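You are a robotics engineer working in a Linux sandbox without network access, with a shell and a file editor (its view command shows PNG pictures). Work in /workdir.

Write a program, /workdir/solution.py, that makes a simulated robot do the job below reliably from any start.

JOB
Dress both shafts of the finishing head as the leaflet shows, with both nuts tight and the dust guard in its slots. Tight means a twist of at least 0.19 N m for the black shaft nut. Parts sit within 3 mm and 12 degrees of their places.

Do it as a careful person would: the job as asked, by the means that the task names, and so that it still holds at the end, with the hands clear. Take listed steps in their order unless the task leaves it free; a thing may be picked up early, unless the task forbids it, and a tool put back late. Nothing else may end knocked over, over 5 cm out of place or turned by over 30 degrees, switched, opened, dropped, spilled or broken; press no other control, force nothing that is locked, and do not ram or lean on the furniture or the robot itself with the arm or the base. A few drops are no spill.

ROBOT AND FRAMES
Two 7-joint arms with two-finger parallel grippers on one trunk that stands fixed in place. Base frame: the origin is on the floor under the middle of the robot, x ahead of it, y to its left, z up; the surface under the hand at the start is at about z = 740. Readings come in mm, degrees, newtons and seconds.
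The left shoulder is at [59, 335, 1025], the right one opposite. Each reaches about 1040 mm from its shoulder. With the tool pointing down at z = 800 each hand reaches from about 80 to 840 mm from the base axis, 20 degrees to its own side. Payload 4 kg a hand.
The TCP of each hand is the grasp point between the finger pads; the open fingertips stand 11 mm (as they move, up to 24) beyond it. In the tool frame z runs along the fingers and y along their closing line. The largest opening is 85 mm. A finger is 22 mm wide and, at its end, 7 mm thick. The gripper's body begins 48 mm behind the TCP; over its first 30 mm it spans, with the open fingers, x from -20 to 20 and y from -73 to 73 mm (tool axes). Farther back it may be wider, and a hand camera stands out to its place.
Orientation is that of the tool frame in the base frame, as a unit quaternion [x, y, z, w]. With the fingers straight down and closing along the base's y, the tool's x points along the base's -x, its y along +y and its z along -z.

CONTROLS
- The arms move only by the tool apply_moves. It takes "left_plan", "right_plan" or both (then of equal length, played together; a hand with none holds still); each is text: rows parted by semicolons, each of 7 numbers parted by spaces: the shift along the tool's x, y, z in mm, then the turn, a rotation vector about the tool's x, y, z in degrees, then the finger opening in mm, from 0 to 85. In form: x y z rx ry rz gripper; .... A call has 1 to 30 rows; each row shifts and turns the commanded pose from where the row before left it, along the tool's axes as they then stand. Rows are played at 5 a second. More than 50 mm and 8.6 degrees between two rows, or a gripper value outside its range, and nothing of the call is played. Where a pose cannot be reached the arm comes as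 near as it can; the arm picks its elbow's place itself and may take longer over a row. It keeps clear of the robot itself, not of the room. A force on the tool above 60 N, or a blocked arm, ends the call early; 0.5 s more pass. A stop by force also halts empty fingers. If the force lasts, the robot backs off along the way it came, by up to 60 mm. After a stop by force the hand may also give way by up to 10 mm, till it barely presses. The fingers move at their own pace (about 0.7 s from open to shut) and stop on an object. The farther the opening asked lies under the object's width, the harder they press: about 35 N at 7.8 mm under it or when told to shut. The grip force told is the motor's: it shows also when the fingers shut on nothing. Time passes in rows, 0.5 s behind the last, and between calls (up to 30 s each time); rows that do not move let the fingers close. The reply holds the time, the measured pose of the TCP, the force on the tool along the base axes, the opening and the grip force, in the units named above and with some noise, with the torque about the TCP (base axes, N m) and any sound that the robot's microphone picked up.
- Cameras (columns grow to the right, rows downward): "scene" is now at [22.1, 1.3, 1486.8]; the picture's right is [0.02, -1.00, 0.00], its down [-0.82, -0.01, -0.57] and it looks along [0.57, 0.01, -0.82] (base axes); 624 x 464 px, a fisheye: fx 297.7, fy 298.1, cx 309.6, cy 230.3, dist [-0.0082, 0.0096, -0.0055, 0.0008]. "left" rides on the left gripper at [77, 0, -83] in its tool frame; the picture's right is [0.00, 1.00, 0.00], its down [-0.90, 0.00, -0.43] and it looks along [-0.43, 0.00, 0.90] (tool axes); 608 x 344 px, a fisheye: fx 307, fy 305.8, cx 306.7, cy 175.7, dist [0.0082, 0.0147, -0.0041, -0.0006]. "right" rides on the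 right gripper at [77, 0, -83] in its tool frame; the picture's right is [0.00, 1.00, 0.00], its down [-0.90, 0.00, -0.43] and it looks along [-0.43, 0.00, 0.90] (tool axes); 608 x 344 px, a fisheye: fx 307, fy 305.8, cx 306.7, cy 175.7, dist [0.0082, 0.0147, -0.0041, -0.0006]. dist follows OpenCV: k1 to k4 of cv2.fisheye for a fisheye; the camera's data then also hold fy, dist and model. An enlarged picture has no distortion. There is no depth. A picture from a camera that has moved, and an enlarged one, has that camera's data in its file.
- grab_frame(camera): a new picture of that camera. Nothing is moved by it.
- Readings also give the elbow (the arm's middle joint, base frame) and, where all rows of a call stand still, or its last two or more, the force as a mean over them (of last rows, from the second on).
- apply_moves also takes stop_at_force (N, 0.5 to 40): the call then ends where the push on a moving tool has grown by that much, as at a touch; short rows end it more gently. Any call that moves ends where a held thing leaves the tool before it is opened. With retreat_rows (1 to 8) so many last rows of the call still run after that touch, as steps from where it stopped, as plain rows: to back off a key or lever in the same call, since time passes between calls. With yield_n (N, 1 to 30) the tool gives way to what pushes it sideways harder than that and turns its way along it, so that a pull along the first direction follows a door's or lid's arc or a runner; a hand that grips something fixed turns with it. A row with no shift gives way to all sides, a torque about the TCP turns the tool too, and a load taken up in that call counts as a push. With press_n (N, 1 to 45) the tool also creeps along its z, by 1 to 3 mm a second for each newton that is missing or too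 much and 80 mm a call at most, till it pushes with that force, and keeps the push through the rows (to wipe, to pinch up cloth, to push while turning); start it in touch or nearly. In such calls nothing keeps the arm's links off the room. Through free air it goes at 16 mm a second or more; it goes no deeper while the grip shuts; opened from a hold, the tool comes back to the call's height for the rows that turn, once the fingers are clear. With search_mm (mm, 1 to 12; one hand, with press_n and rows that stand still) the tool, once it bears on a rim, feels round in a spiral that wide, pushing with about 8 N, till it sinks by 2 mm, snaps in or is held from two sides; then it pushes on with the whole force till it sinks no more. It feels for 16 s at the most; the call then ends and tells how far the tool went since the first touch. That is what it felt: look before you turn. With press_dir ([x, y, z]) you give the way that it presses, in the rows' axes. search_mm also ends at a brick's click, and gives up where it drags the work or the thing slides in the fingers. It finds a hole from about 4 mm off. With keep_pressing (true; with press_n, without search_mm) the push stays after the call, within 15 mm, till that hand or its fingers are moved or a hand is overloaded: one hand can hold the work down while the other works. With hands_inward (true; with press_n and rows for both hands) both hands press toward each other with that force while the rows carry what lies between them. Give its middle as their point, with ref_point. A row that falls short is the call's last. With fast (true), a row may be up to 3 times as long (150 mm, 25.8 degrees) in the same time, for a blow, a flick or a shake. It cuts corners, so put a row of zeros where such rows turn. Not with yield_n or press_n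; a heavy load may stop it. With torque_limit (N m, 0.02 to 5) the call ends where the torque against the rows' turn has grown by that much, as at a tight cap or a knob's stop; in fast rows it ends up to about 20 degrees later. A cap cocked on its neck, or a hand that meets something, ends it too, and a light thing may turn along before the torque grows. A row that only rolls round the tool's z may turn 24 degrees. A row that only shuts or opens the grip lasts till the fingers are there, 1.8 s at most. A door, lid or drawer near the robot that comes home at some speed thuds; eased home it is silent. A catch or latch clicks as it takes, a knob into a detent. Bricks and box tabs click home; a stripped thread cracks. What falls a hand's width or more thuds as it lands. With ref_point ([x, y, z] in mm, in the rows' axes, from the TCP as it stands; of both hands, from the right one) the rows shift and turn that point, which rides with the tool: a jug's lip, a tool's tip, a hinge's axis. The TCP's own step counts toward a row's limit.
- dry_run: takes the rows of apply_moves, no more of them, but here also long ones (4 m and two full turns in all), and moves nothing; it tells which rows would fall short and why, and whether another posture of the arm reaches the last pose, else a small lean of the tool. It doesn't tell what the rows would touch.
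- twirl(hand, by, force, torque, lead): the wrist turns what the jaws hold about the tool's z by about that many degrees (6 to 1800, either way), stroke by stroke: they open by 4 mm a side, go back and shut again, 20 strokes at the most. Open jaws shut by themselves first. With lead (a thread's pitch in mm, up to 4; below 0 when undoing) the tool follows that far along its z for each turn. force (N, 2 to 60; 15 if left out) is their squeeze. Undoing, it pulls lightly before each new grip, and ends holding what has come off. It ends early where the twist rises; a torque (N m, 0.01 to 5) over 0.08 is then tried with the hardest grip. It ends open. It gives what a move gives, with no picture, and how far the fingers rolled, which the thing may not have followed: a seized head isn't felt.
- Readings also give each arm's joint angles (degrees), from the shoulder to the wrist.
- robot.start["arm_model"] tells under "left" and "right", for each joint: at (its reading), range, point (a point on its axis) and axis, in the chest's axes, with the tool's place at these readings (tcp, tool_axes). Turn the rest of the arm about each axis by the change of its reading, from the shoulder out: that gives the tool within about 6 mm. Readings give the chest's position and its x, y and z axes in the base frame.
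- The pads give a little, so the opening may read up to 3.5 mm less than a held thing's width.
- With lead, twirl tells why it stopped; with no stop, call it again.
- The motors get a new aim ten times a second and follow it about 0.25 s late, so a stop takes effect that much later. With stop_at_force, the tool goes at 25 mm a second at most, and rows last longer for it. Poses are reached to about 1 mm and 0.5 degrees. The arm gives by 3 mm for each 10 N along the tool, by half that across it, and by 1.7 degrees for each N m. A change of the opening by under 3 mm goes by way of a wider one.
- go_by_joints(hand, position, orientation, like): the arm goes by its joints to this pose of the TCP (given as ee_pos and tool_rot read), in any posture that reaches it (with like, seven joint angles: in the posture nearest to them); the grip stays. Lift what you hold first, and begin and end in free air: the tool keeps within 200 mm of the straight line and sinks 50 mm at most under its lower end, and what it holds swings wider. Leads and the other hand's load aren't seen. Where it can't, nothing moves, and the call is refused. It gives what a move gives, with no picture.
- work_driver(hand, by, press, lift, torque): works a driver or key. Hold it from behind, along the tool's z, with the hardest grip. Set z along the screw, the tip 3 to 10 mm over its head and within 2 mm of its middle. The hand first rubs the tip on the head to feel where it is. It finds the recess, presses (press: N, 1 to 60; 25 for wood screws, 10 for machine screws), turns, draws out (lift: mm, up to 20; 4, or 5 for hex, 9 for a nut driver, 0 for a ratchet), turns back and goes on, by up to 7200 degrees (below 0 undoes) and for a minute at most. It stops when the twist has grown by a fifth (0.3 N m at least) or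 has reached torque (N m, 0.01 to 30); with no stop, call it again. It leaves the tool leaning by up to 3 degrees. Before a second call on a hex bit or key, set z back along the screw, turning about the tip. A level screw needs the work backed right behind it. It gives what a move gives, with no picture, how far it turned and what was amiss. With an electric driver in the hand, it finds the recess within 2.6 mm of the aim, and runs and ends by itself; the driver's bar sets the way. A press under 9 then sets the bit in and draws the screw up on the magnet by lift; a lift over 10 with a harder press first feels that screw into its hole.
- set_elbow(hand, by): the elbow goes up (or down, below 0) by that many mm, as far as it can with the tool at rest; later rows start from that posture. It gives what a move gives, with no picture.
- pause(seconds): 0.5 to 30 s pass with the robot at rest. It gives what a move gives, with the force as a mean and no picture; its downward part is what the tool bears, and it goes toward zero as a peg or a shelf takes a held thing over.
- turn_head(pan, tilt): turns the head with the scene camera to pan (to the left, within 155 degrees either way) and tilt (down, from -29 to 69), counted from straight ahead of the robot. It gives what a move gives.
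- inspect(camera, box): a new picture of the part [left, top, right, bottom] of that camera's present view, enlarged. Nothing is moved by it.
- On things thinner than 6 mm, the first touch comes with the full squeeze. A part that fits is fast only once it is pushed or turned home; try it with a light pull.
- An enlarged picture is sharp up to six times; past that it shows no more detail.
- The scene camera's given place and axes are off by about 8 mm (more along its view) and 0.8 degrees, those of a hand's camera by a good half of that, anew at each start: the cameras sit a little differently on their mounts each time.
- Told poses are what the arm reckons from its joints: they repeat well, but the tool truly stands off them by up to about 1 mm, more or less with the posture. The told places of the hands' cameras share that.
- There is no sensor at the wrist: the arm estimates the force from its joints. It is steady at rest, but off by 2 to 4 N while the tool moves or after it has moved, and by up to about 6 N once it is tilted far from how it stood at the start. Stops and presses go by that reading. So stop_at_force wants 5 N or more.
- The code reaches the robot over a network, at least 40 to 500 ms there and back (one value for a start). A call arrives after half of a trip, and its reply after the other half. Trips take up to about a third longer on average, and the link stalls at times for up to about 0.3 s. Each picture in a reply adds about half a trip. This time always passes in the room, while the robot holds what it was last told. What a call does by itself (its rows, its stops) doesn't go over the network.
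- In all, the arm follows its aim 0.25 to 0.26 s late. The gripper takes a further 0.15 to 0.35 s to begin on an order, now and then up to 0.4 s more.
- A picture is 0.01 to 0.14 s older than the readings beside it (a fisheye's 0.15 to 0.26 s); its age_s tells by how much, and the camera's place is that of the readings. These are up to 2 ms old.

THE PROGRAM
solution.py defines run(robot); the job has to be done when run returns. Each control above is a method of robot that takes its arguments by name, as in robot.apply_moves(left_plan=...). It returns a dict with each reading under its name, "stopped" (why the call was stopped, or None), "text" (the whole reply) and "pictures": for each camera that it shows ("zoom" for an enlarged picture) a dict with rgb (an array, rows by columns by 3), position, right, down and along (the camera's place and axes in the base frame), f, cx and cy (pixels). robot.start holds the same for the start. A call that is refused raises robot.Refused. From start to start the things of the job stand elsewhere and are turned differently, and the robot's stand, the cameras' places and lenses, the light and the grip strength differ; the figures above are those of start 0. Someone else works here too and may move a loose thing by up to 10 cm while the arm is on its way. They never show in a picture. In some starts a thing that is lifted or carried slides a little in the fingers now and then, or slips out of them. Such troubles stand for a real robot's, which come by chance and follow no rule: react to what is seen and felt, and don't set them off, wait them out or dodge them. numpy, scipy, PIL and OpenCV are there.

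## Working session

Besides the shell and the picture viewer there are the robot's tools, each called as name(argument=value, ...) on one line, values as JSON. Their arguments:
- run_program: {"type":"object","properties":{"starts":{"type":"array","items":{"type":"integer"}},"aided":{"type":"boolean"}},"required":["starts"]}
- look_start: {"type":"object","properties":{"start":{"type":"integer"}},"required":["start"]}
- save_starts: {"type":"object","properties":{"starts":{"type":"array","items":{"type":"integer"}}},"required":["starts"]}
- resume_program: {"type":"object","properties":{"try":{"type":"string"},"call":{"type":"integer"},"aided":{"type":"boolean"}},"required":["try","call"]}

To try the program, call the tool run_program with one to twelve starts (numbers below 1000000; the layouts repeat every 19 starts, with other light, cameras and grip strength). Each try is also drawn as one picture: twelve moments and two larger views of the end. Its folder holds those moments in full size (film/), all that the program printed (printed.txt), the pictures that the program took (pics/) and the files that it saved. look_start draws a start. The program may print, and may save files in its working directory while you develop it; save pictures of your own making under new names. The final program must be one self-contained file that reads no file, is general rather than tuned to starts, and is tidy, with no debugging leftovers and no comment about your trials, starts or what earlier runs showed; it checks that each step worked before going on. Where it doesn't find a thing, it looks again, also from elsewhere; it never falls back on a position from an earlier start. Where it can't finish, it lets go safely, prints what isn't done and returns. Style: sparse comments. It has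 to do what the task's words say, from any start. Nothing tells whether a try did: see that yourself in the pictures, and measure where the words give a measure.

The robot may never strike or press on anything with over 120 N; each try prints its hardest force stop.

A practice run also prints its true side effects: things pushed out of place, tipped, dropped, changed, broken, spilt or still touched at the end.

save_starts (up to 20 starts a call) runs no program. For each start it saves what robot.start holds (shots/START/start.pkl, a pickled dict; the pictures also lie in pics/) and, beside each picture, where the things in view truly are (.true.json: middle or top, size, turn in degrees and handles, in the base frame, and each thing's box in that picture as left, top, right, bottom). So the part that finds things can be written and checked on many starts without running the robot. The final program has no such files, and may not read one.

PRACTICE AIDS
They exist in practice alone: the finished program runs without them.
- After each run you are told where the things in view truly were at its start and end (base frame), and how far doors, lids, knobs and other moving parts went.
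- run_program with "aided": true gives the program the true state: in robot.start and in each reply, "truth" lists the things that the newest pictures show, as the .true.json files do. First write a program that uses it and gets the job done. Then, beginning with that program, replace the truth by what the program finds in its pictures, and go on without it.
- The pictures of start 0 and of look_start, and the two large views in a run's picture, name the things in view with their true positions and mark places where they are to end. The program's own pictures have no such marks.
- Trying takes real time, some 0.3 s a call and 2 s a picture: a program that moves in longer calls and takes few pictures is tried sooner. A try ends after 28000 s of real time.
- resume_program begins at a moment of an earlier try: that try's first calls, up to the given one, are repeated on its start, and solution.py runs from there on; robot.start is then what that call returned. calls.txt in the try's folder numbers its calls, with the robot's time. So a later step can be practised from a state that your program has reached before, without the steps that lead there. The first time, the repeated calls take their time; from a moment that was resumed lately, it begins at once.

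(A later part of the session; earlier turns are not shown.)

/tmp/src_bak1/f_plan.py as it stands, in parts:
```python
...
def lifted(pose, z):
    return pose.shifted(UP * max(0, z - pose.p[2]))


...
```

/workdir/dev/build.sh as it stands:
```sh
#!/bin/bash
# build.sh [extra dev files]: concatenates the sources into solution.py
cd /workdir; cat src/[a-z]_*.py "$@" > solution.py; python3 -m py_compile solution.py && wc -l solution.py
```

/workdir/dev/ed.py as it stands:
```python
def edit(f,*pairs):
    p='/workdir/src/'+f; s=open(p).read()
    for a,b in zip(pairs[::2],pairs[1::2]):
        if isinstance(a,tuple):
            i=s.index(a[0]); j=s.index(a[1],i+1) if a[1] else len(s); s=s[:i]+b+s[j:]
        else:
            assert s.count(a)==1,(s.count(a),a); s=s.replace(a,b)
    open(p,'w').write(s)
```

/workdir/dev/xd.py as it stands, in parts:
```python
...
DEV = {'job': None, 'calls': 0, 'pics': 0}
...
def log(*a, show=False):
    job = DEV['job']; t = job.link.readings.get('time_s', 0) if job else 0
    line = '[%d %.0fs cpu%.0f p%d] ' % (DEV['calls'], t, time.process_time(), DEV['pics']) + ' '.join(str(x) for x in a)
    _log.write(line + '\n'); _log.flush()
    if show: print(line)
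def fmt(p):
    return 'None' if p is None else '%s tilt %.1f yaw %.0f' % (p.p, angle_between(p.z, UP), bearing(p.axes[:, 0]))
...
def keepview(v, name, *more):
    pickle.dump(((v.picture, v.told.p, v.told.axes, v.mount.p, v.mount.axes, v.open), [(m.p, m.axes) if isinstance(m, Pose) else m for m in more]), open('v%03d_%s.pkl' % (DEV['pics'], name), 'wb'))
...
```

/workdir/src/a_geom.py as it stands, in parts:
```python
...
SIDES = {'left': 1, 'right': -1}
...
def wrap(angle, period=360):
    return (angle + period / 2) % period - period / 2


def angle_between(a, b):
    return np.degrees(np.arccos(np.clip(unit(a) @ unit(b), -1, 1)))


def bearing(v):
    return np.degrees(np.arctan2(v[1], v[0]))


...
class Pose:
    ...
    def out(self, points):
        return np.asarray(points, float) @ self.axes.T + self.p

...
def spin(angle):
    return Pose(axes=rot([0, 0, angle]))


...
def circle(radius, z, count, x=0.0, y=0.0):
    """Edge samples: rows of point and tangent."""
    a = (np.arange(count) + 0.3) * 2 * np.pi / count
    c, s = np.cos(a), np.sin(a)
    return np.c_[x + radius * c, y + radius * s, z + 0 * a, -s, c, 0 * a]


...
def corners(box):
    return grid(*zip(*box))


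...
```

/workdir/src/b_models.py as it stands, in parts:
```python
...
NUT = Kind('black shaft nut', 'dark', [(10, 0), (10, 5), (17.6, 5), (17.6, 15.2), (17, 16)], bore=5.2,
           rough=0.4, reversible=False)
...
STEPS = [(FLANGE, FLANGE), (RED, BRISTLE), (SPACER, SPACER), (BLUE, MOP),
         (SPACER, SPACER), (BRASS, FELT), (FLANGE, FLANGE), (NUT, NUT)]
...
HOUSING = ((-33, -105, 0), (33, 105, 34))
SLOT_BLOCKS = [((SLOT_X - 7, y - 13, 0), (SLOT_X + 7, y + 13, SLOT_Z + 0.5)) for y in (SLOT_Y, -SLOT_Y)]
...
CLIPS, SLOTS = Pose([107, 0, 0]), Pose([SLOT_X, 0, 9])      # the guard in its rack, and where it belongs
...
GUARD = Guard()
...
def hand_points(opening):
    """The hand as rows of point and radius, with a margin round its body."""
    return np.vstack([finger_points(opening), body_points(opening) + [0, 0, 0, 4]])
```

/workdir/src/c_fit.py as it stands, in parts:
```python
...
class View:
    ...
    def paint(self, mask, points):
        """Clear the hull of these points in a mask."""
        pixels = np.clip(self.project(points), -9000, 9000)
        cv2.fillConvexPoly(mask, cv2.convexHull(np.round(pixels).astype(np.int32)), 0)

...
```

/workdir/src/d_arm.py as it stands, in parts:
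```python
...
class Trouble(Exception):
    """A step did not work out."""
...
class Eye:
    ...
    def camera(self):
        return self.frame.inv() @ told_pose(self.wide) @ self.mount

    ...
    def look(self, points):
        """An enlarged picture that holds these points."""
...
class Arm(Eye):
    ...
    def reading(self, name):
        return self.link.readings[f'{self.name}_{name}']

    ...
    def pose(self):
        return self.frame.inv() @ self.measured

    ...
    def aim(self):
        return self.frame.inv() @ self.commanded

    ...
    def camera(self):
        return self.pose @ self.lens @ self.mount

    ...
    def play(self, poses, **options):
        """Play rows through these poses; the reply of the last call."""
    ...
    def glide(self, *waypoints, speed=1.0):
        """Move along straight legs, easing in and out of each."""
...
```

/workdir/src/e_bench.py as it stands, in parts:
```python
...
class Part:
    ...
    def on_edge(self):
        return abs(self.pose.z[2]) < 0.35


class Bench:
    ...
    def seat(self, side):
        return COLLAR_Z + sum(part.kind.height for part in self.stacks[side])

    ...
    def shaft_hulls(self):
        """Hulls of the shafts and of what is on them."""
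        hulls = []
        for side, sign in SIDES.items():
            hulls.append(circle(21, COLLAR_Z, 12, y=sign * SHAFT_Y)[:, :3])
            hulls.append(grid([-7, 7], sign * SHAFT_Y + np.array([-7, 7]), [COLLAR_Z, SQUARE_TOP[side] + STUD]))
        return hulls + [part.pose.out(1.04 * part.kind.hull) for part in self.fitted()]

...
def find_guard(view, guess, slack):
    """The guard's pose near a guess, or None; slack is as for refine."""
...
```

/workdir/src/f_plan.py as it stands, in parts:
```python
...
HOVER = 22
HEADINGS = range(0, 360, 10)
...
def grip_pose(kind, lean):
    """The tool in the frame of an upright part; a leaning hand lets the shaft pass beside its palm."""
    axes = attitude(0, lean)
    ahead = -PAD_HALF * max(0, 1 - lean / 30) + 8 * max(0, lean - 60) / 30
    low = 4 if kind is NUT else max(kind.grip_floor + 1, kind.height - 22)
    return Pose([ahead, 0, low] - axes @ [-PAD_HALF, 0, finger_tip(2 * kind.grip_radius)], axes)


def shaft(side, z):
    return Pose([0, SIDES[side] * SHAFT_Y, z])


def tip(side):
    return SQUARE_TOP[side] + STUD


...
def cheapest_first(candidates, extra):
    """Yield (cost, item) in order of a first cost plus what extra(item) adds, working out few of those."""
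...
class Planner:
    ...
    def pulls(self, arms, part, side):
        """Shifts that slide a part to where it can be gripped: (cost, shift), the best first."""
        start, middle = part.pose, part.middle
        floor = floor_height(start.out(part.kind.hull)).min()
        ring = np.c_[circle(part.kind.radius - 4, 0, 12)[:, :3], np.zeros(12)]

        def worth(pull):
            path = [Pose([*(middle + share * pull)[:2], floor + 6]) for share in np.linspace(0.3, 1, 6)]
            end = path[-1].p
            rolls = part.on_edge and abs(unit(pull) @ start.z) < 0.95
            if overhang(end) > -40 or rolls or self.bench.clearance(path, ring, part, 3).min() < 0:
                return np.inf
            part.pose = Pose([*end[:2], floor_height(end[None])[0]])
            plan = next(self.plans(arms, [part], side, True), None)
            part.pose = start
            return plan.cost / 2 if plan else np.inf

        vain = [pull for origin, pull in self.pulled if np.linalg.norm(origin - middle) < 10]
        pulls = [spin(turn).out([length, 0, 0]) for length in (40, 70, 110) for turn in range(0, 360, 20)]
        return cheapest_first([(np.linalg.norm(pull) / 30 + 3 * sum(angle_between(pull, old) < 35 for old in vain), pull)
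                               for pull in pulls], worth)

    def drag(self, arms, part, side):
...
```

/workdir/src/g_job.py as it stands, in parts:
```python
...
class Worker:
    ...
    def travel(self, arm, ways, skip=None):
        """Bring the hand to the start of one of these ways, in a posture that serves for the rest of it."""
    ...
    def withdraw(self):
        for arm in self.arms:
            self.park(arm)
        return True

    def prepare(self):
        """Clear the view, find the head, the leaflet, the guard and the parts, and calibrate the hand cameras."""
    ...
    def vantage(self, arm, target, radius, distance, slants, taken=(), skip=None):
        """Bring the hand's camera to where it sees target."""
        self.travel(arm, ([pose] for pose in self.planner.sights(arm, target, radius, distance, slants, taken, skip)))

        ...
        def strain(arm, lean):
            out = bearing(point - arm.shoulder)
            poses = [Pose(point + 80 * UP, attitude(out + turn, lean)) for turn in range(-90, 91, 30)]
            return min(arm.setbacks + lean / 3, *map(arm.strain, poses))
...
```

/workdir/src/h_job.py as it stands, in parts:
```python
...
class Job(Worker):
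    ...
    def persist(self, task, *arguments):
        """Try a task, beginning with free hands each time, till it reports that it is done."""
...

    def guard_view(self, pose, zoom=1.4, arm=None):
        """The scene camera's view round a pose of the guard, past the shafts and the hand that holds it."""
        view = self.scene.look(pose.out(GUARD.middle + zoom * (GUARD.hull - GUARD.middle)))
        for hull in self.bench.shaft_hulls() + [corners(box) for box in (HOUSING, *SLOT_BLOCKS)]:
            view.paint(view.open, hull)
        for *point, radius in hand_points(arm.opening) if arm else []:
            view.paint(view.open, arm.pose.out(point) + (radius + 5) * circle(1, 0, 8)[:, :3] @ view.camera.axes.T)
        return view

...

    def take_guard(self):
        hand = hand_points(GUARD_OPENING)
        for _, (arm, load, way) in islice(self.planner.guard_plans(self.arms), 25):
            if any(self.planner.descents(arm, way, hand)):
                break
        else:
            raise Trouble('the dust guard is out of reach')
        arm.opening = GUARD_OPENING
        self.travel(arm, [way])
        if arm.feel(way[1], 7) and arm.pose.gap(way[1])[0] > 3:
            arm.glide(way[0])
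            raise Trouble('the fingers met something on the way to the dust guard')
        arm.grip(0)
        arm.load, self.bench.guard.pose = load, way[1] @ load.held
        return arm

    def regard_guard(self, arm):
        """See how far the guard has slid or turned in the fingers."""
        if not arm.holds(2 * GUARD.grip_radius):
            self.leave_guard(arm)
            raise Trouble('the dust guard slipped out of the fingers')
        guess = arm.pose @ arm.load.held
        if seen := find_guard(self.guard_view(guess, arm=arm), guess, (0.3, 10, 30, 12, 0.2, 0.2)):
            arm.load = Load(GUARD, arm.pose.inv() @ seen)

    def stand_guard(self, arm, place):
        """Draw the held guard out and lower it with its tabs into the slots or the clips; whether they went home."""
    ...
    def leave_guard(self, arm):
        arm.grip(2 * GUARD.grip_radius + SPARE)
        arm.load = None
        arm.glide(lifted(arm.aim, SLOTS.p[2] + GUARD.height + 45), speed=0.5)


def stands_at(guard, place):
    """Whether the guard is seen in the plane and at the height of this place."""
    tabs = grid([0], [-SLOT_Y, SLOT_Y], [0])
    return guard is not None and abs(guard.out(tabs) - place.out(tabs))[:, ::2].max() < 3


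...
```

```bash
cd /workdir && cat > /tmp/e4.py <<'EOF'
exec(open('/workdir/dev/ed.py').read())
edit('h_job.py', ('    def guard_view(self', '    def take_guard'), '''    def guard_view(self, eye, pose, zoom=1.4, arm=None):
        """A camera's view round a pose of the guard, past the shafts and the hand that holds it."""
        view = eye.look(pose.out(GUARD.middle + zoom * (GUARD.hull - GUARD.middle)))
        for hull in self.bench.shaft_hulls() + [corners(box) for box in (HOUSING, *SLOT_BLOCKS)]:
            view.paint(view.open, hull)
        for *point, radius in hand_points(arm.opening) if arm else []:
            view.paint(view.open, arm.pose.out(point) + (radius + 5) * circle(1, 0, 8)[:, :3] @ view.camera.axes.T)
        return view

    def seek_guard(self):
        """Look for the guard from the head, then with each hand."""
        for eye, zoom in [(self.scene, 1.5), (self.scene, 2.6)] + [(arm, 2) for arm in self.arms]:
            if eye in self.arms:
                self.vantage(eye, CLIPS.out(GUARD.middle), 60, 300, (25, 45), skip=self.bench.guard)
            if pose := locate_guard(self.guard_view(eye, CLIPS, zoom)):
                return pose
        raise Trouble('no standing dust guard is to be found')

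    def fit_guard(self):
        """Make one move toward getting the guard into its slots; whether it is now there."""
        self.withdraw()
        seen = self.offered and find_guard(self.guard_view(self.scene, SLOTS), SLOTS, (0.5, 1, 5, 3, 1, 0.5))
        if seen and stands_at(seen, SLOTS):
            return True
        self.bench.guard.pose = self.seek_guard()
        arm, self.offered = self.take_guard(), True
        if not self.stand_guard(arm, SLOTS):
            raise Trouble('the dust guard does not go into its slots')
        self.leave_guard(arm)
        return False

''',
'self.guard_view(guess, arm=arm)', 'self.guard_view(self.scene, guess, arm=arm)',
'    return guard is not None and abs(', '    return abs(')
EOF
python3 /tmp/e4.py && cat > dev/x10.py <<'EOF'

def work(self):
    self.prepare()
    for step in STEPS:
        for side, kind in zip(SIDES, step):
            self.bench.stacks[side].append(Part(kind, shaft(side, self.bench.seat(side))))
    self.left = self.left[-1:]
    key = (round(self.scene.frame.p[0] / 50 - 0.3), round(self.scene.frame.p[1] / 50 - 0.4))
    place = {(10, -1): Pose([86, 0, 0]), (12, -3): Pose([90, 12, 0]) @ spin(7), (12, -2): Pose([126, -20, 0]) @ spin(-5)}.get(key, Pose([88, -6, 0]))
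    self.withdraw(); arm = self.take_guard()
    self.stand_guard(arm, place); log('PLACED', key, place.p, show=True)
    self.leave_guard(arm)
    DEV['blind'] = 2 * (key in [(10, -1), (10, -2)])
    self.persist(self.fit_guard); self.left.pop(0)
Job.work = work
_lg = locate_guard
def locate_guard(v):
    r = _lg(v); log('located', fmt(r), show=True); keepview(v, 'loc', r, CLIPS)
    DEV['blind'] -= 1
    return None if DEV['blind'] >= 0 else r
EOF
bash dev/build.sh dev/xd.py dev/x10.py
```

```text
2162 solution.py
```

run_program(starts=[3,6,0,9], aided=true)

```text
start 3: the program ran to its end; ended at 193 s after 119 calls; force stops 0; side effects: none; picture: runs/036_start3/film.png
truly, at the start (base frame, mm): steel flange middle [339.0, 34.0, 753.0], turned 121.0 degrees; red scouring drum middle [527.0, 301.0, 770.0], turned 55.0 degrees; orange spacer middle [417.0, 151.0, 760.0], turned 71.0 degrees; blue scouring drum middle [336.0, 296.0, 764.0], turned -49.0 degrees; orange spacer middle [512.0, -295.0, 760.0], turned 21.0 degrees; brass edge burnisher middle [509.0, 206.0, 763.0], turned -97.0 degrees; steel flange middle [339.0, 111.0, 753.0], turned -156.0 degrees; steel flange middle [503.0, 138.0, 758.0], turned -178.0 degrees; black bristle wheel middle [606.0, -326.0, 770.0], turned 1.0 degrees; orange spacer middle [460.0, -384.0, 760.0], turned 109.0 degrees; white cloth mop middle [350.0, -379.0, 768.0], turned -10.0 degrees; orange spacer middle [517.0, -418.0, 746.0], turned 110.0 degrees; green felt wheel middle [419.0, -249.0, 768.0], turned 136.0 degrees; steel flange middle [427.0, 256.0, 758.0], turned -121.0 degrees; yellow dust guard middle [622.0, -30.0, 806.0], turned -90.0 degrees; black shaft nut middle [332.0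, 209.0, 748.0], turned 49.0 degrees
truly, at the end (base frame, mm): steel flange middle [339.0, 34.0, 753.0], turned 121.0 degrees; red scouring drum middle [527.0, 301.0, 770.0], turned 55.0 degrees; orange spacer middle [417.0, 151.0, 760.0], turned 71.0 degrees; blue scouring drum middle [336.0, 296.0, 764.0], turned -49.0 degrees; orange spacer middle [512.0, -295.0, 760.0], turned 21.0 degrees; brass edge burnisher middle [509.0, 206.0, 763.0], turned -97.0 degrees; steel flange middle [339.0, 111.0, 753.0], turned -156.0 degrees; steel flange middle [503.0, 138.0, 758.0], turned -178.0 degrees; black bristle wheel middle [606.0, -326.0, 770.0], turned 1.0 degrees; orange spacer middle [460.0, -384.0, 760.0], turned 109.0 degrees; white cloth mop middle [350.0, -379.0, 768.0], turned -10.0 degrees; orange spacer middle [517.0, -418.0, 746.0], turned 110.0 degrees; green felt wheel middle [419.0, -249.0, 768.0], turned 136.0 degrees; steel flange middle [427.0, 256.0, 758.0], turned -121.0 degrees; yellow dust guard middle [574.0, -29.0, 816.0], turned -90.0 degrees; black shaft nut middle [332.0, 209.0, 748.0], turned 49.0 degrees
[85 133s cpu12 p24] PLACED (10, -1) [86.  0.  0.]
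[91 143s cpu13 p25] located [86.  -0.1  0. ] tilt 0.6 yaw -0
[92 143s cpu14 p26] located [86.3 -0.   0. ] tilt 0.6 yaw -0
[96 150s cpu15 p27] located [86.5  0.4 -0.1] tilt 0.2 yaw -0
The finishing head is dressed.
[119 193s cpu18 p31] end

start 6: the program ran to its end; ended at 199 s after 109 calls; force stops 0; side effects: none; picture: runs/036_start6/film.png
truly, at the start (base frame, mm): steel flange middle [421.0, 150.0, 744.0], turned -97.0 degrees; red scouring drum middle [707.0, 225.0, 770.0], turned -11.0 degrees; orange spacer middle [534.0, -322.0, 760.0], turned 135.0 degrees; blue scouring drum middle [500.0, -1.0, 770.0], turned -175.0 degrees; orange spacer middle [424.0, -391.0, 746.0], turned 92.0 degrees; brass edge burnisher middle [602.0, 180.0, 763.0], turned -55.0 degrees; steel flange middle [438.0, -176.0, 753.0], turned 28.0 degrees; steel flange middle [438.0, -89.0, 752.0], turned -40.0 degrees; black bristle wheel middle [683.0, -425.0, 770.0], turned -70.0 degrees; orange spacer middle [502.0, -389.0, 760.0], turned -135.0 degrees; white cloth mop middle [470.0, -500.0, 767.0], turned 37.0 degrees; orange spacer middle [797.0, -356.0, 746.0], turned 28.0 degrees; green felt wheel middle [450.0, -296.0, 767.0], turned 2.0 degrees; steel flange middle [709.0, 129.0, 758.0], turned 65.0 degrees; yellow dust guard middle [722.0, -130.0, 806.0], turned -90.0 degrees; black shaft nut middle [611.0, 69.0, 762.0], turned 109.0 degrees
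truly, at the end (base frame, mm): steel flange middle [421.0, 150.0, 744.0], turned -97.0 degrees; red scouring drum middle [707.0, 225.0, 770.0], turned -11.0 degrees; orange spacer middle [534.0, -322.0, 760.0], turned 135.0 degrees; blue scouring drum middle [500.0, -1.0, 770.0], turned -175.0 degrees; orange spacer middle [424.0, -391.0, 746.0], turned 92.0 degrees; brass edge burnisher middle [602.0, 180.0, 763.0], turned -55.0 degrees; steel flange middle [438.0, -176.0, 753.0], turned 28.0 degrees; steel flange middle [438.0, -89.0, 752.0], turned -40.0 degrees; black bristle wheel middle [683.0, -425.0, 770.0], turned -70.0 degrees; orange spacer middle [502.0, -389.0, 760.0], turned -135.0 degrees; white cloth mop middle [470.0, -500.0, 767.0], turned 37.0 degrees; orange spacer middle [797.0, -356.0, 746.0], turned 28.0 degrees; green felt wheel middle [450.0, -296.0, 767.0], turned 2.0 degrees; steel flange middle [709.0, 129.0, 758.0], turned 65.0 degrees; yellow dust guard middle [674.0, -129.0, 816.0], turned -90.0 degrees; black shaft nut middle [611.0, 69.0, 762.0], turned 109.0 degrees
[83 148s cpu15 p24] PLACED (12, -3) [90. 12.  0.]
[89 159s cpu16 p25] located [89.8 11.8 -0. ] tilt 0.5 yaw 7
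The finishing head is dressed.
[109 198s cpu20 p29] end

start 0: the program ran to its end; ended at 203 s after 107 calls; force stops 0; side effects: none; picture: runs/036_start0/film.png
truly, at the start (base frame, mm): steel flange middle [439.0, -102.0, 753.0], turned 57.0 degrees; red scouring drum middle [713.0, 184.0, 770.0], turned -106.0 degrees; orange spacer middle [697.0, -270.0, 760.0], turned -62.0 degrees; blue scouring drum middle [466.0, 289.0, 768.0], turned 10.0 degrees; orange spacer middle [593.0, -412.0, 760.0], turned 53.0 degrees; brass edge burnisher middle [602.0, 230.0, 763.0], turned -55.0 degrees; steel flange middle [437.0, 126.0, 752.0], turned 154.0 degrees; steel flange middle [596.0, 105.0, 758.0], turned -107.0 degrees; black bristle wheel middle [484.0, -451.0, 768.0], turned -146.0 degrees; orange spacer middle [691.0, -345.0, 760.0], turned 61.0 degrees; white cloth mop middle [814.0, -195.0, 755.0], turned 96.0 degrees; orange spacer middle [769.0, -398.0, 755.0], turned -95.0 degrees; green felt wheel middle [486.0, -288.0, 768.0], turned 73.0 degrees; steel flange middle [709.0, 102.0, 758.0], turned 31.0 degrees; yellow dust guard middle [722.0, -80.0, 806.0], turned -90.0 degrees; black shaft nut middle [522.0, 76.0, 762.0], turned -93.0 degrees
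truly, at the end (base frame, mm): steel flange middle [439.0, -102.0, 753.0], turned 57.0 degrees; red scouring drum middle [713.0, 184.0, 770.0], turned -106.0 degrees; orange spacer middle [697.0, -270.0, 760.0], turned -62.0 degrees; blue scouring drum middle [466.0, 289.0, 768.0], turned 10.0 degrees; orange spacer middle [593.0, -412.0, 760.0], turned 53.0 degrees; brass edge burnisher middle [602.0, 230.0, 763.0], turned -55.0 degrees; steel flange middle [437.0, 126.0, 752.0], turned 154.0 degrees; steel flange middle [596.0, 105.0, 758.0], turned -107.0 degrees; black bristle wheel middle [484.0, -451.0, 768.0], turned -146.0 degrees; orange spacer middle [691.0, -345.0, 760.0], turned 61.0 degrees; white cloth mop middle [814.0, -195.0, 755.0], turned 96.0 degrees; orange spacer middle [769.0, -398.0, 755.0], turned -95.0 degrees; green felt wheel middle [486.0, -288.0, 768.0], turned 73.0 degrees; steel flange middle [709.0, 102.0, 758.0], turned 31.0 degrees; yellow dust guard middle [674.0, -80.0, 816.0], turned -90.0 degrees; black shaft nut middle [522.0, 76.0, 762.0], turned -93.0 degrees
[81 148s cpu15 p24] PLACED (12, -2) [126. -20.   0.]
[87 160s cpu16 p25] located [126.8 -19.5  -0.1] tilt 0.6 yaw -5
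The finishing head is dressed.
[107 202s cpu19 p29] end

start 9: the program ran to its end; ended at 204 s after 117 calls; force stops 0; side effects: none; picture: runs/036_start9/film.png
truly, at the start (base frame, mm): steel flange middle [471.0, 120.0, 758.0], turned 84.0 degrees; red scouring drum middle [626.0, 263.0, 770.0], turned 1.0 degrees; orange spacer middle [422.0, -24.0, 760.0], turned 177.0 degrees; blue scouring drum middle [332.0, 253.0, 764.0], turned -74.0 degrees; orange spacer middle [383.0, -77.0, 760.0], turned 89.0 degrees; brass edge burnisher middle [503.0, 205.0, 763.0], turned -108.0 degrees; steel flange middle [330.0, 6.0, 744.0], turned 115.0 degrees; steel flange middle [323.0, 176.0, 744.0], turned -170.0 degrees; black bristle wheel middle [683.0, -339.0, 765.0], turned -42.0 degrees; orange spacer middle [545.0, -265.0, 760.0], turned -90.0 degrees; white cloth mop middle [420.0, -422.0, 769.0], turned 68.0 degrees; orange spacer middle [700.0, -233.0, 746.0], turned 73.0 degrees; green felt wheel middle [410.0, -260.0, 768.0], turned -55.0 degrees; steel flange middle [602.0, 105.0, 758.0], turned -109.0 degrees; yellow dust guard middle [622.0, -80.0, 806.0], turned -90.0 degrees; black shaft nut middle [394.0, 125.0, 762.0], turned 147.0 degrees
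truly, at the end (base frame, mm): steel flange middle [471.0, 120.0, 758.0], turned 84.0 degrees; red scouring drum middle [626.0, 263.0, 770.0], turned 1.0 degrees; orange spacer middle [422.0, -24.0, 760.0], turned 177.0 degrees; blue scouring drum middle [331.0, 253.0, 764.0], turned -74.0 degrees; orange spacer middle [383.0, -77.0, 760.0], turned 89.0 degrees; brass edge burnisher middle [503.0, 205.0, 763.0], turned -108.0 degrees; steel flange middle [330.0, 6.0, 744.0], turned 115.0 degrees; steel flange middle [323.0, 176.0, 744.0], turned -170.0 degrees; black bristle wheel middle [683.0, -339.0, 765.0], turned -42.0 degrees; orange spacer middle [545.0, -265.0, 760.0], turned -90.0 degrees; white cloth mop middle [420.0, -422.0, 769.0], turned 68.0 degrees; orange spacer middle [700.0, -233.0, 746.0], turned 73.0 degrees; green felt wheel middle [410.0, -260.0, 768.0], turned -55.0 degrees; steel flange middle [602.0, 105.0, 758.0], turned -109.0 degrees; yellow dust guard middle [574.0, -79.0, 816.0], turned -90.0 degrees; black shaft nut middle [394.0, 125.0, 762.0], turned 147.0 degrees
[56 84s cpu3 p16] TROUBLE the right arm finds no clear way
[81 130s cpu12 p24] PLACED (10, -2) [88. -6.  0.]
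[87 141s cpu13 p25] located [87.9 -5.8  0. ] tilt 0.5 yaw -0
[88 141s cpu14 p26] located [88.6 -5.8  0. ] tilt 0.4 yaw -0
[92 151s cpu15 p27] located [89.1 -5.   0. ] tilt 0.2 yaw -0
The finishing head is dressed.
[117 204s cpu18 p31] end
```

```bash
cd /workdir && bash dev/build.sh && awk 'length>120{print FILENAME": "FNR": "length}' src/*.py; python3 -m pyflakes solution.py 2>&1 | head; python3 - <<'EOF'
import ast,re,collections
s=open('/workdir/solution.py').read(); t=ast.parse(s)
names=collections.Counter(re.findall(r'[A-Za-z_]\w*',s))
for n in ast.walk(t):
    if isinstance(n,(ast.FunctionDef,ast.ClassDef)) and names[n.name]<2: print('unused def',n.name)
    if isinstance(n,ast.Name) and isinstance(n.ctx,ast.Store) and names[n.id]<2: print('unused name',n.id)
    if isinstance(n,ast.Attribute) and isinstance(n.ctx,ast.Store) and names[n.attr]<2: print('unused attr',n.attr)
    if isinstance(n,ast.FunctionDef):
        used={m.id for m in ast.walk(n) if isinstance(m,ast.Name) and isinstance(m.ctx,ast.Load)}
        for a in n.args.args:
            if a.arg not in used and a.arg!='self': print('unused arg',n.name,a.arg)
        for m in ast.walk(n):
            if isinstance(m,ast.Name) and isinstance(m.ctx,ast.Store) and m.id not in used and m.id!='_': print('unused local',n.name,m.id)
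EOF
```

```text
2048 solution.py
src/f_plan.py: 291: 121
python3.13: No module named pyflakes
unused arg leaflet_outline eye
unused def run
unused def __matmul__
unused def __post_init__
unused def __call__
```

```bash
cd /workdir && cat > /tmp/e5.py <<'EOF'
exec(open('/workdir/dev/ed.py').read())
edit('f_plan.py', '''        return cheapest_first([(np.linalg.norm(pull) / 30 + 3 * sum(angle_between(pull, old) < 35 for old in vain), pull)
                               for pull in pulls], worth)
''', '''        costs = [np.linalg.norm(pull) / 30 + 3 * sum(angle_between(pull, old) < 35 for old in vain) for pull in pulls]
        return cheapest_first(zip(costs, pulls), worth)
''')
EOF
python3 /tmp/e5.py && cat > dev/x11.py <<'EOF'

def torque_test(self, side):
    level = self.bench.seat(side) - NUT.height
    grip = grip_pose(NUT, 0)
    ways = [[shaft(side, z) @ spin(turn) @ grip for z in (tip(side) + HOVER, level)] for turn in HEADINGS]
    arm = min(self.arms, key=lambda arm: min(arm.strain(way[0]) for way in ways))
    arm.opening = 2 * NUT.radius + 18
    self.travel(arm, sorted(ways, key=lambda way: arm.strain(way[0])))
    arm.glide(shaft(side, level) @ spin(bearing(arm.aim.axes[:, 0])) @ grip, speed=0.4)
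    def twist():
        self.link('pause', seconds=1.0)
        return -arm.reading('ft_torque')[2]
    free = twist(); arm.grip(0); out = [twist() - free]; a0 = bearing(arm.pose.axes[:, 0]); turned = []
    for k in range(16):
        arm.play([arm.aim @ spin(-0.3 if k < 8 else -1.5)]); out.append(twist() - free); turned.append(wrap(bearing(arm.pose.axes[:, 0]) - a0))
    log('UNDO', side, 'free %.3f' % free, ' '.join('%.2f' % t for t in out), '| turned', ' '.join('%.1f' % t for t in turned), show=True)
    arm.grip(2 * NUT.radius + 18)
    arm.glide(lifted(arm.aim, tip(side) + HOVER + grip.p[2]))
_work = Job.work
def work(self):
    _work(self)
    for side in SIDES: torque_test(self, side)
Job.work = work
EOF
bash dev/build.sh dev/xd.py dev/x11.py
```

```text
2165 solution.py
```

run_program(starts=[20,27,31,24], aided=true)

```text
start 20: the program ran to its end; ended at 1467 s after 708 calls; force stops 0; side effects: none; picture: runs/037_start20/film.png
truly, at the start (base frame, mm): steel flange middle [485.0, 118.0, 758.0], turned 169.0 degrees; red scouring drum middle [717.0, 295.0, 770.0], turned 11.0 degrees; orange spacer middle [634.0, -360.0, 746.0], turned 2.0 degrees; blue scouring drum middle [439.0, 362.0, 765.0], turned 41.0 degrees; orange spacer middle [639.0, -146.0, 760.0], turned -52.0 degrees; brass edge burnisher middle [606.0, 301.0, 763.0], turned -106.0 degrees; steel flange middle [482.0, 217.0, 758.0], turned -107.0 degrees; steel flange middle [605.0, 204.0, 758.0], turned 136.0 degrees; black bristle wheel middle [767.0, -271.0, 768.0], turned -126.0 degrees; orange spacer middle [518.0, 48.0, 760.0], turned 163.0 degrees; white cloth mop middle [500.0, -367.0, 764.0], turned -24.0 degrees; orange spacer middle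 [807.0, -91.0, 746.0], turned 167.0 degrees; green felt wheel middle [506.0, -185.0, 768.0], turned 37.0 degrees; steel flange middle [706.0, 189.0, 758.0], turned 81.0 degrees; yellow dust guard middle [722.0, 20.0, 806.0], turned -90.0 degrees; black shaft nut middle [415.0, 47.0, 748.0], turned -76.0 degrees
truly, at the end (base frame, mm): steel flange middle [615.0, -47.0, 798.0], turned 138.0 degrees; red scouring drum middle [614.0, 88.0, 819.0], turned 0.0 degrees; orange spacer middle [615.0, -48.0, 883.0], turned 104.0 degrees; blue scouring drum middle [615.0, 88.0, 863.0], turned 0.0 degrees; orange spacer middle [615.0, -48.0, 841.0], turned -61.0 degrees; brass edge burnisher middle [614.0, 88.0, 900.0], turned -90.0 degrees; steel flange middle [615.0, -47.0, 921.0], turned -158.0 degrees; steel flange middle [615.0, 88.0, 913.0], turned 125.0 degrees; black bristle wheel middle [616.0, -48.0, 819.0], turned -89.0 degrees; orange spacer middle [615.0, 87.0, 841.0], turned -178.0 degrees; white cloth mop middle [615.0, -48.0, 862.0], turned 88.0 degrees; green felt wheel middle [615.0, -48.0, 902.0], turned 91.0 degrees; steel flange middle [615.0, 87.0, 798.0], turned 71.0 degrees; yellow dust guard middle [674.0, 20.0, 816.0], turned -90.0 degrees; black shaft nut middle [615.0, -48.0, 935.0], turned -90.0 degrees; black shaft nut middle [615.0, 88.0, 927.0], turned 37.0 degrees
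[659 1398s cpu75 p97] UNDO left free -0.110 0.10 0.28 0.25 0.49 0.34 0.41 0.33 0.27 0.38 0.41 0.40 0.33 0.30 0.28 0.32 0.10 0.24 | turned -0.0 -0.0 0.5 0.5 0.8 1.4 1.4 1.7 3.2 4.6 6.1 7.6 9.6 11.0 12.5 14.0
[703 1458s cpu76 p97] UNDO right free -0.170 0.01 0.01 0.34 0.36 0.39 0.34 0.21 0.38 0.15 0.22 0.19 0.15 -0.07 0.30 0.28 0.27 0.31 | turned 0.0 0.1 0.3 0.5 1.1 1.3 1.4 2.1 3.3 5.1 6.7 8.3 9.4 10.6 12.2 13.9
The finishing head is dressed.
[708 1466s cpu76 p97] end

start 27: the program ran to its end; ended at 861 s after 417 calls; force stops 0; side effects: none; picture: runs/037_start27/film.png
truly, at the start (base frame, mm): steel flange middle [543.0, 212.0, 758.0], turned 94.0 degrees; red scouring drum middle [629.0, 304.0, 770.0], turned -7.0 degrees; orange spacer middle [589.0, -138.0, 760.0], turned -71.0 degrees; blue scouring drum middle [501.0, 359.0, 770.0], turned -79.0 degrees; orange spacer middle [532.0, -163.0, 760.0], turned 139.0 degrees; brass edge burnisher middle [591.0, 386.0, 761.0], turned 172.0 degrees; steel flange middle [451.0, 227.0, 757.0], turned -177.0 degrees; steel flange middle [482.0, 57.0, 758.0], turned -180.0 degrees; black bristle wheel middle [765.0, -264.0, 768.0], turned 17.0 degrees; white cloth mop middle [465.0, -311.0, 769.0], turned 61.0 degrees; orange spacer middle [622.0, -255.0, 760.0], turned 71.0 degrees; green felt wheel middle [432.0, -151.0, 763.0], turned 175.0 degrees; steel flange middle [729.0, 220.0, 758.0], turned -19.0 degrees; yellow dust guard middle [722.0, 20.0, 806.0], turned -90.0 degrees; black shaft nut middle [416.0, 140.0, 748.0], turned 23.0 degrees; black shaft nut middle [424.0, -19.0, 748.0], turned -77.0 degrees
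truly, at the end (base frame, mm): steel flange middle [615.0, -47.0, 798.0], turned 45.0 degrees; red scouring drum middle [615.0, 88.0, 819.0], turned 0.0 degrees; orange spacer middle [614.0, -48.0, 841.0], turned -79.0 degrees; blue scouring drum middle [615.0, 88.0, 863.0], turned -91.0 degrees; orange spacer middle [615.0, 88.0, 885.0], turned 178.0 degrees; brass edge burnisher middle [591.0, 386.0, 761.0], turned 172.0 degrees; steel flange middle [451.0, 227.0, 757.0], turned -177.0 degrees; steel flange middle [482.0, 57.0, 758.0], turned -180.0 degrees; black bristle wheel middle [615.0, -49.0, 819.0], turned 90.0 degrees; orange spacer middle [779.0, -63.0, 756.0], turned -100.0 degrees; white cloth mop middle [615.0, -48.0, 862.0], turned 90.0 degrees; orange spacer middle [616.0, 88.0, 841.0], turned 112.0 degrees; green felt wheel middle [432.0, -151.0, 763.0], turned 175.0 degrees; steel flange middle [615.0, 88.0, 798.0], turned -38.0 degrees; yellow dust guard middle [722.0, 20.0, 806.0], turned -90.0 degrees; black shaft nut middle [416.0, 140.0, 748.0], turned 23.0 degrees
[365 658s cpu77 p61] dragplan [149.8 -80.    0.2] ('right', 0.0, array([ 0.1,  0.8, -0.6]), array([ 0.4, -0.6, -0.7]), array([ 37.6, -13.7,  -7.3]))
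[382 706s cpu99 p63] dragplan [164.8 -80.7   2. ] None
[382 706s cpu99 p63] TROUBLE the orange spacer cannot be gripped where it lies
[390 741s cpu120 p65] dragplan [164.8 -80.6   2. ] None
[390 741s cpu120 p65] TROUBLE the orange spacer cannot be gripped where it lies
[398 777s cpu140 p67] dragplan [164.7 -81.2   2. ] None
[398 777s cpu140 p67] TROUBLE the orange spacer cannot be gripped where it lies
[406 808s cpu158 p69] dragplan [164.9 -80.8   2. ] None
[406 808s cpu158 p69] TROUBLE the orange spacer cannot be gripped where it lies
[414 839s cpu175 p71] dragplan [164.6 -81.4   2. ] None
[414 839s cpu175 p71] TROUBLE the orange spacer cannot be gripped where it lies
Stopped because the orange spacer cannot be gripped where it lies.
Not done: the orange spacer on the right shaft; the brass edge burnisher on the left shaft; the green felt wheel on the right shaft; the steel flange on the left shaft; the steel flange on the right shaft; the black shaft nut on the left shaft; the black shaft nut on the right shaft; the dust guard in its slots.
[417 861s cpu175 p71] end

start 31: the program ran to its end; ended at 1336 s after 696 calls; force stops 0; side effects: none; picture: runs/037_start31/film.png
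truly, at the start (base frame, mm): steel flange middle [471.0, -129.0, 744.0], turned -42.0 degrees; red scouring drum middle [699.0, 125.0, 770.0], turned -47.0 degrees; orange spacer middle [660.0, -359.0, 760.0], turned -116.0 degrees; blue scouring drum middle [483.0, 167.0, 764.0], turned -80.0 degrees; orange spacer middle [751.0, -378.0, 760.0], turned -174.0 degrees; brass edge burnisher middle [489.0, 91.0, 758.0], turned -175.0 degrees; steel flange middle [594.0, 8.0, 758.0], turned -146.0 degrees; steel flange middle [680.0, 8.0, 758.0], turned 104.0 degrees; black bristle wheel middle [736.0, -498.0, 770.0], turned 76.0 degrees; white cloth mop middle [501.0, -496.0, 768.0], turned 76.0 degrees; orange spacer middle [845.0, -362.0, 746.0], turned -5.0 degrees; green felt wheel middle [560.0, -360.0, 768.0], turned -55.0 degrees; steel flange middle [745.0, 30.0, 758.0], turned -90.0 degrees; yellow dust guard middle [772.0, -180.0, 806.0], turned -90.0 degrees; black shaft nut middle [473.0, -33.0, 748.0], turned 124.0 degrees; black shaft nut middle [560.0, -176.0, 762.0], turned 77.0 degrees
truly, at the end (base frame, mm): steel flange middle [666.0, -248.0, 921.0], turned -42.0 degrees; red scouring drum middle [665.0, -112.0, 819.0], turned -90.0 degrees; orange spacer middle [665.0, -111.0, 841.0], turned -101.0 degrees; blue scouring drum middle [665.0, -112.0, 863.0], turned -180.0 degrees; orange spacer middle [665.0, -112.0, 885.0], turned -152.0 degrees; brass edge burnisher middle [665.0, -112.0, 900.0], turned 179.0 degrees; steel flange middle [664.0, -112.0, 913.0], turned -155.0 degrees; steel flange middle [665.0, -112.0, 798.0], turned 94.0 degrees; black bristle wheel middle [666.0, -247.0, 819.0], turned 90.0 degrees; white cloth mop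 middle [665.0, -248.0, 862.0], turned 90.0 degrees; orange spacer middle [665.0, -247.0, 841.0], turned 2.0 degrees; green felt wheel middle [666.0, -248.0, 902.0], turned -90.0 degrees; steel flange middle [665.0, -248.0, 798.0], turned -110.0 degrees; yellow dust guard middle [724.0, -180.0, 816.0], turned -90.0 degrees; black shaft nut middle [665.0, -248.0, 935.0], turned 127.0 degrees; black shaft nut middle [665.0, -112.0, 927.0], turned 109.0 degrees
[27 39s cpu2 p10] TROUBLE the left arm finds no clear way
[31 43s cpu2 p11] TROUBLE the left arm finds no clear way
[341 513s cpu70 p59] dragplan [193.4 -81.3  -8. ] ('right', 0.0, array([ 0.5,  0.6, -0.6]), array([ 0.1, -0.7, -0.7]), array([ 30.6, -25.7,   0. ]))
[650 1282s cpu100 p98] UNDO left free -0.030 -0.01 0.15 0.12 0.26 0.22 0.32 0.36 0.25 0.34 0.44 0.34 0.29 0.25 0.28 0.20 0.27 0.13 | turned 0.4 0.4 0.6 0.8 1.4 1.4 1.5 1.9 3.4 4.9 6.3 7.9 9.6 10.7 12.2 13.8
[691 1329s cpu100 p98] UNDO right free 0.010 0.02 0.04 0.28 0.29 0.43 0.40 0.19 0.34 0.35 0.24 0.22 0.24 0.28 0.22 0.20 0.22 0.30 | turned 0.0 0.1 0.1 0.5 0.9 0.9 1.5 1.6 3.2 4.7 6.2 8.1 9.2 10.9 12.5 14.0
The finishing head is dressed.
[696 1336s cpu100 p98] end

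start 24: the program ran to its end; ended at 1696 s after 744 calls; force stops 0; side effects: none; picture: runs/037_start24/film.png
truly, at the start (base frame, mm): steel flange middle [355.0, 40.0, 758.0], turned -90.0 degrees; red scouring drum middle [554.0, 256.0, 770.0], turned -97.0 degrees; orange spacer middle [471.0, -349.0, 760.0], turned 156.0 degrees; blue scouring drum middle [329.0, 232.0, 770.0], turned -41.0 degrees; orange spacer middle [382.0, -133.0, 760.0], turned -165.0 degrees; brass edge burnisher middle [457.0, 286.0, 761.0], turned 79.0 degrees; steel flange middle [295.0, 128.0, 754.0], turned -106.0 degrees; steel flange middle [350.0, -33.0, 758.0], turned 115.0 degrees; black bristle wheel middle [594.0, -354.0, 770.0], turned 175.0 degrees; orange spacer middle [291.0, -127.0, 753.0], turned -151.0 degrees; white cloth mop middle [339.0, -436.0, 769.0], turned 162.0 degrees; orange spacer middle [454.0, -470.0, 746.0], turned -75.0 degrees; green felt wheel middle [312.0, -295.0, 768.0], turned -87.0 degrees; steel flange middle [528.0, 144.0, 758.0], turned 77.0 degrees; yellow dust guard middle [572.0, -80.0, 806.0], turned -90.0 degrees; black shaft nut middle [277.0, -18.0, 748.0], turned 155.0 degrees
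truly, at the end (base frame, mm): steel flange middle [464.0, -12.0, 913.0], turned -109.0 degrees; red scouring drum middle [464.0, -12.0, 819.0], turned -180.0 degrees; orange spacer middle [466.0, -148.0, 841.0], turned 176.0 degrees; blue scouring drum middle [464.0, -12.0, 863.0], turned -90.0 degrees; orange spacer middle [464.0, -12.0, 885.0], turned 175.0 degrees; brass edge burnisher middle [465.0, -12.0, 900.0], turned -91.0 degrees; steel flange middle [465.0, -148.0, 921.0], turned -6.0 degrees; steel flange middle [465.0, -148.0, 798.0], turned 157.0 degrees; black bristle wheel middle [465.0, -148.0, 819.0], turned -90.0 degrees; orange spacer middle [466.0, -148.0, 883.0], turned 96.0 degrees; white cloth mop middle [465.0, -148.0, 862.0], turned 180.0 degrees; orange spacer middle [465.0, -12.0, 841.0], turned 54.0 degrees; green felt wheel middle [465.0, -147.0, 902.0], turned -90.0 degrees; steel flange middle [464.0, -12.0, 798.0], turned 66.0 degrees; yellow dust guard middle [524.0, -79.0, 816.0], turned -90.0 degrees; black shaft nut middle [465.0, -12.0, 927.0], turned -171.0 degrees
[58 102s cpu3 p16] TROUBLE the right arm finds no clear way
[698 1631s cpu98 p100] UNDO left free 0.060 0.02 0.15 0.14 0.15 0.14 0.12 0.09 0.01 0.01 0.03 0.05 0.14 0.14 0.06 0.22 0.15 0.30 | turned 0.1 0.3 0.5 0.7 1.0 1.3 2.0 2.0 3.6 5.2 6.5 8.3 9.7 10.5 12.3 13.8
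[739 1688s cpu99 p100] UNDO right free 0.040 -0.03 0.00 0.25 0.16 0.23 0.30 0.29 0.28 0.34 0.35 0.25 0.38 0.21 0.25 0.18 0.21 0.20 | turned 0.0 0.1 0.2 0.2 0.7 1.1 1.1 1.6 3.3 4.7 6.2 7.8 9.3 10.7 12.2 13.8
The finishing head is dressed.
[744 1696s cpu99 p100] end
```

```bash
cd /workdir && ls -la --time-style=full-iso runs/037_start*/log.txt runs/037_start*/ck00[4-7]*.pkl | awk '{print $7,$9}' | head -12; cat dev/lg.sh; grep -n "survey\|examined\|plan\|TROUBLE\|=====" runs/037_start27/log.txt | sed -n '1,3p;28,60p' | cut -c1-420; ls runs/037_start27/v0[56]*
```

```text
10:43:41.926910983 runs/037_start20/ck0067.pkl
11:42:38.806752146 runs/037_start20/log.txt
10:44:02.814406185 runs/037_start24/ck0069.pkl
11:52:42.491973897 runs/037_start24/log.txt
10:44:20.094972924 runs/037_start27/ck0077.pkl
11:02:01.534861601 runs/037_start27/log.txt
10:43:43.786699001 runs/037_start31/ck0069.pkl
11:44:52.976854612 runs/037_start31/log.txt
#!/bin/bash
# lg.sh run from to : log lines between two call numbers
awk -v a=$2 -v b=$3 '{n=substr($1,2)+0} n>=a && n<=b && !/dry every/' /workdir/runs/$1/log.txt | sed -E 's/ cpu[0-9]+//; s/apply_moves/mv/; s/ +/ /g; s/\[ /[/g' | cut -c1-${4:-200}
55:[77 124s cpu22 p23] survey blue[-114  340   16]0.83 red[ 14 284  16]0.86 brass[-25 367   7]0.85 steel[-164  208    2]0.72 steel[114 200   5]0.60 steel[-72 192   5]0.66 steel[-133   37    5]0.70 dark[-199  120   -6]0.79 dark[-191  -39   -6]0.75 orange[ -26 -158    6]0.79 orange[ -83 -183    6]0.78 dark[ 151 -285   13]0.77 cream[-151 -331   15]0.64 green[-183 -172    8]0.85 orange[   7 -276    6]0.80
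56:[77 124s cpu22 p23] ===== the steel flange on the left shaft
57:[77 124s cpu23 p23] plan steel flange left ('left', '', np.float64(0.4), 'lean 55', array([113.6, 200.1,   5. ]), array([ 0. , 68. , 41.5]))
230:[271 488s cpu47 p49] examined blue scouring drum left [-114.2  339.1    0.1] tilt 0.2 yaw 11 0.80
231:[271 488s cpu47 p49] plan blue scouring drum left ('left', '', np.float64(0.9), 'lean 40', array([-114.1,  339.1,   16.1]), array([-0. , 68. , 94.5]))
250:[292 526s cpu49 p51] ===== the white cloth mop on the right shaft
251:[292 526s cpu49 p51] plan white cloth mop right ('right', '', np.float64(1.0), 'lean 40', array([-151.2, -331.5,   15. ]), array([  0. , -68. ,  94.5]))
259:[303 549s cpu53 p53] examined white cloth mop right [-147.7 -331.1    0.4] tilt 0.5 yaw -29 0.66
260:[303 549s cpu53 p53] plan white cloth mop right ('left', '', np.float64(0.8), 'lean 40', array([-147.6, -331.1,   15.4]), array([  0. , -68. ,  94.5]))
281:[326 593s cpu54 p55] ===== the orange spacer on the left shaft
282:[326 593s cpu54 p55] plan orange spacer left ('left', '', np.float64(0.3), 'lean 40', array([ -82. , -182.2,    6. ]), array([  0. ,  68. , 126.5]))
287:[334 604s cpu55 p57] examined orange spacer left [ -83.1 -182.8    0. ] tilt 0.0 yaw -0 0.76
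288:[334 604s cpu55 p57] plan orange spacer left ('left', '', np.float64(0.3), 'lean 40', array([ -83.1, -182.8,    6. ]), array([  0. ,  68. , 126.5]))
306:[354 635s cpu56 p59] ===== the orange spacer on the right shaft
307:[354 635s cpu58 p59] plan orange spacer right None
315:[365 658s cpu61 p61] examined orange spacer right [146.  -80.   -4.5] tilt 39.1 yaw -0 0.72
316:[365 658s cpu63 p61] plan orange spacer right None
317:[365 658s cpu77 p61] dragplan [149.8 -80.    0.2] ('right', 0.0, array([ 0.1,  0.8, -0.6]), array([ 0.4, -0.6, -0.7]), array([ 37.6, -13.7,  -7.3]))
326:[374 690s cpu79 p61] plan orange spacer right None
331:[382 706s cpu82 p63] examined orange spacer right [170.7 -81.7   2. ] tilt 89.7 yaw 79 0.62
332:[382 706s cpu84 p63] plan orange spacer right None
333:[382 706s cpu99 p63] dragplan [164.8 -80.7   2. ] None
334:[382 706s cpu99 p63] TROUBLE the orange spacer cannot be gripped where it lies
335:[382 706s cpu100 p63] plan orange spacer right None
340:[390 741s cpu103 p65] examined orange spacer right [158.8 -79.6   2. ] tilt 90.0 yaw 80 0.68
341:[390 741s cpu105 p65] plan orange spacer right None
342:[390 741s cpu120 p65] dragplan [164.8 -80.6   2. ] None
343:[390 741s cpu120 p65] TROUBLE the orange spacer cannot be gripped where it lies
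344:[390 741s cpu123 p65] plan orange spacer right None
349:[398 777s cpu126 p67] examined orange spacer right [158.8 -80.2   2. ] tilt 90.1 yaw 81 0.73
350:[398 777s cpu127 p67] plan orange spacer right None
351:[398 777s cpu140 p67] dragplan [164.7 -81.2   2. ] None
352:[398 777s cpu140 p67] TROUBLE the orange spacer cannot be gripped where it lies
353:[398 777s cpu142 p67] plan orange spacer right None
358:[406 808s cpu144 p69] examined orange spacer right [159.  -79.8   2. ] tilt 90.1 yaw 81 0.70
359:[406 808s cpu146 p69] plan orange spacer right None
runs/037_start27/v050_held.pkl
runs/037_start27/v051_seat.pkl
runs/037_start27/v053_ex0.pkl
runs/037_start27/v053_ex1.pkl
runs/037_start27/v054_held.pkl
runs/037_start27/v055_seat.pkl
runs/037_start27/v057_ex0.pkl
runs/037_start27/v057_ex1.pkl
runs/037_start27/v058_held.pkl
runs/037_start27/v059_seat.pkl
runs/037_start27/v061_ex0.pkl
runs/037_start27/v061_ex1.pkl
runs/037_start27/v063_ex0.pkl
runs/037_start27/v063_ex1.pkl
runs/037_start27/v065_ex0.pkl
runs/037_start27/v065_ex1.pkl
runs/037_start27/v067_ex0.pkl
runs/037_start27/v067_ex1.pkl
runs/037_start27/v069_ex0.pkl
runs/037_start27/v069_ex1.pkl
```

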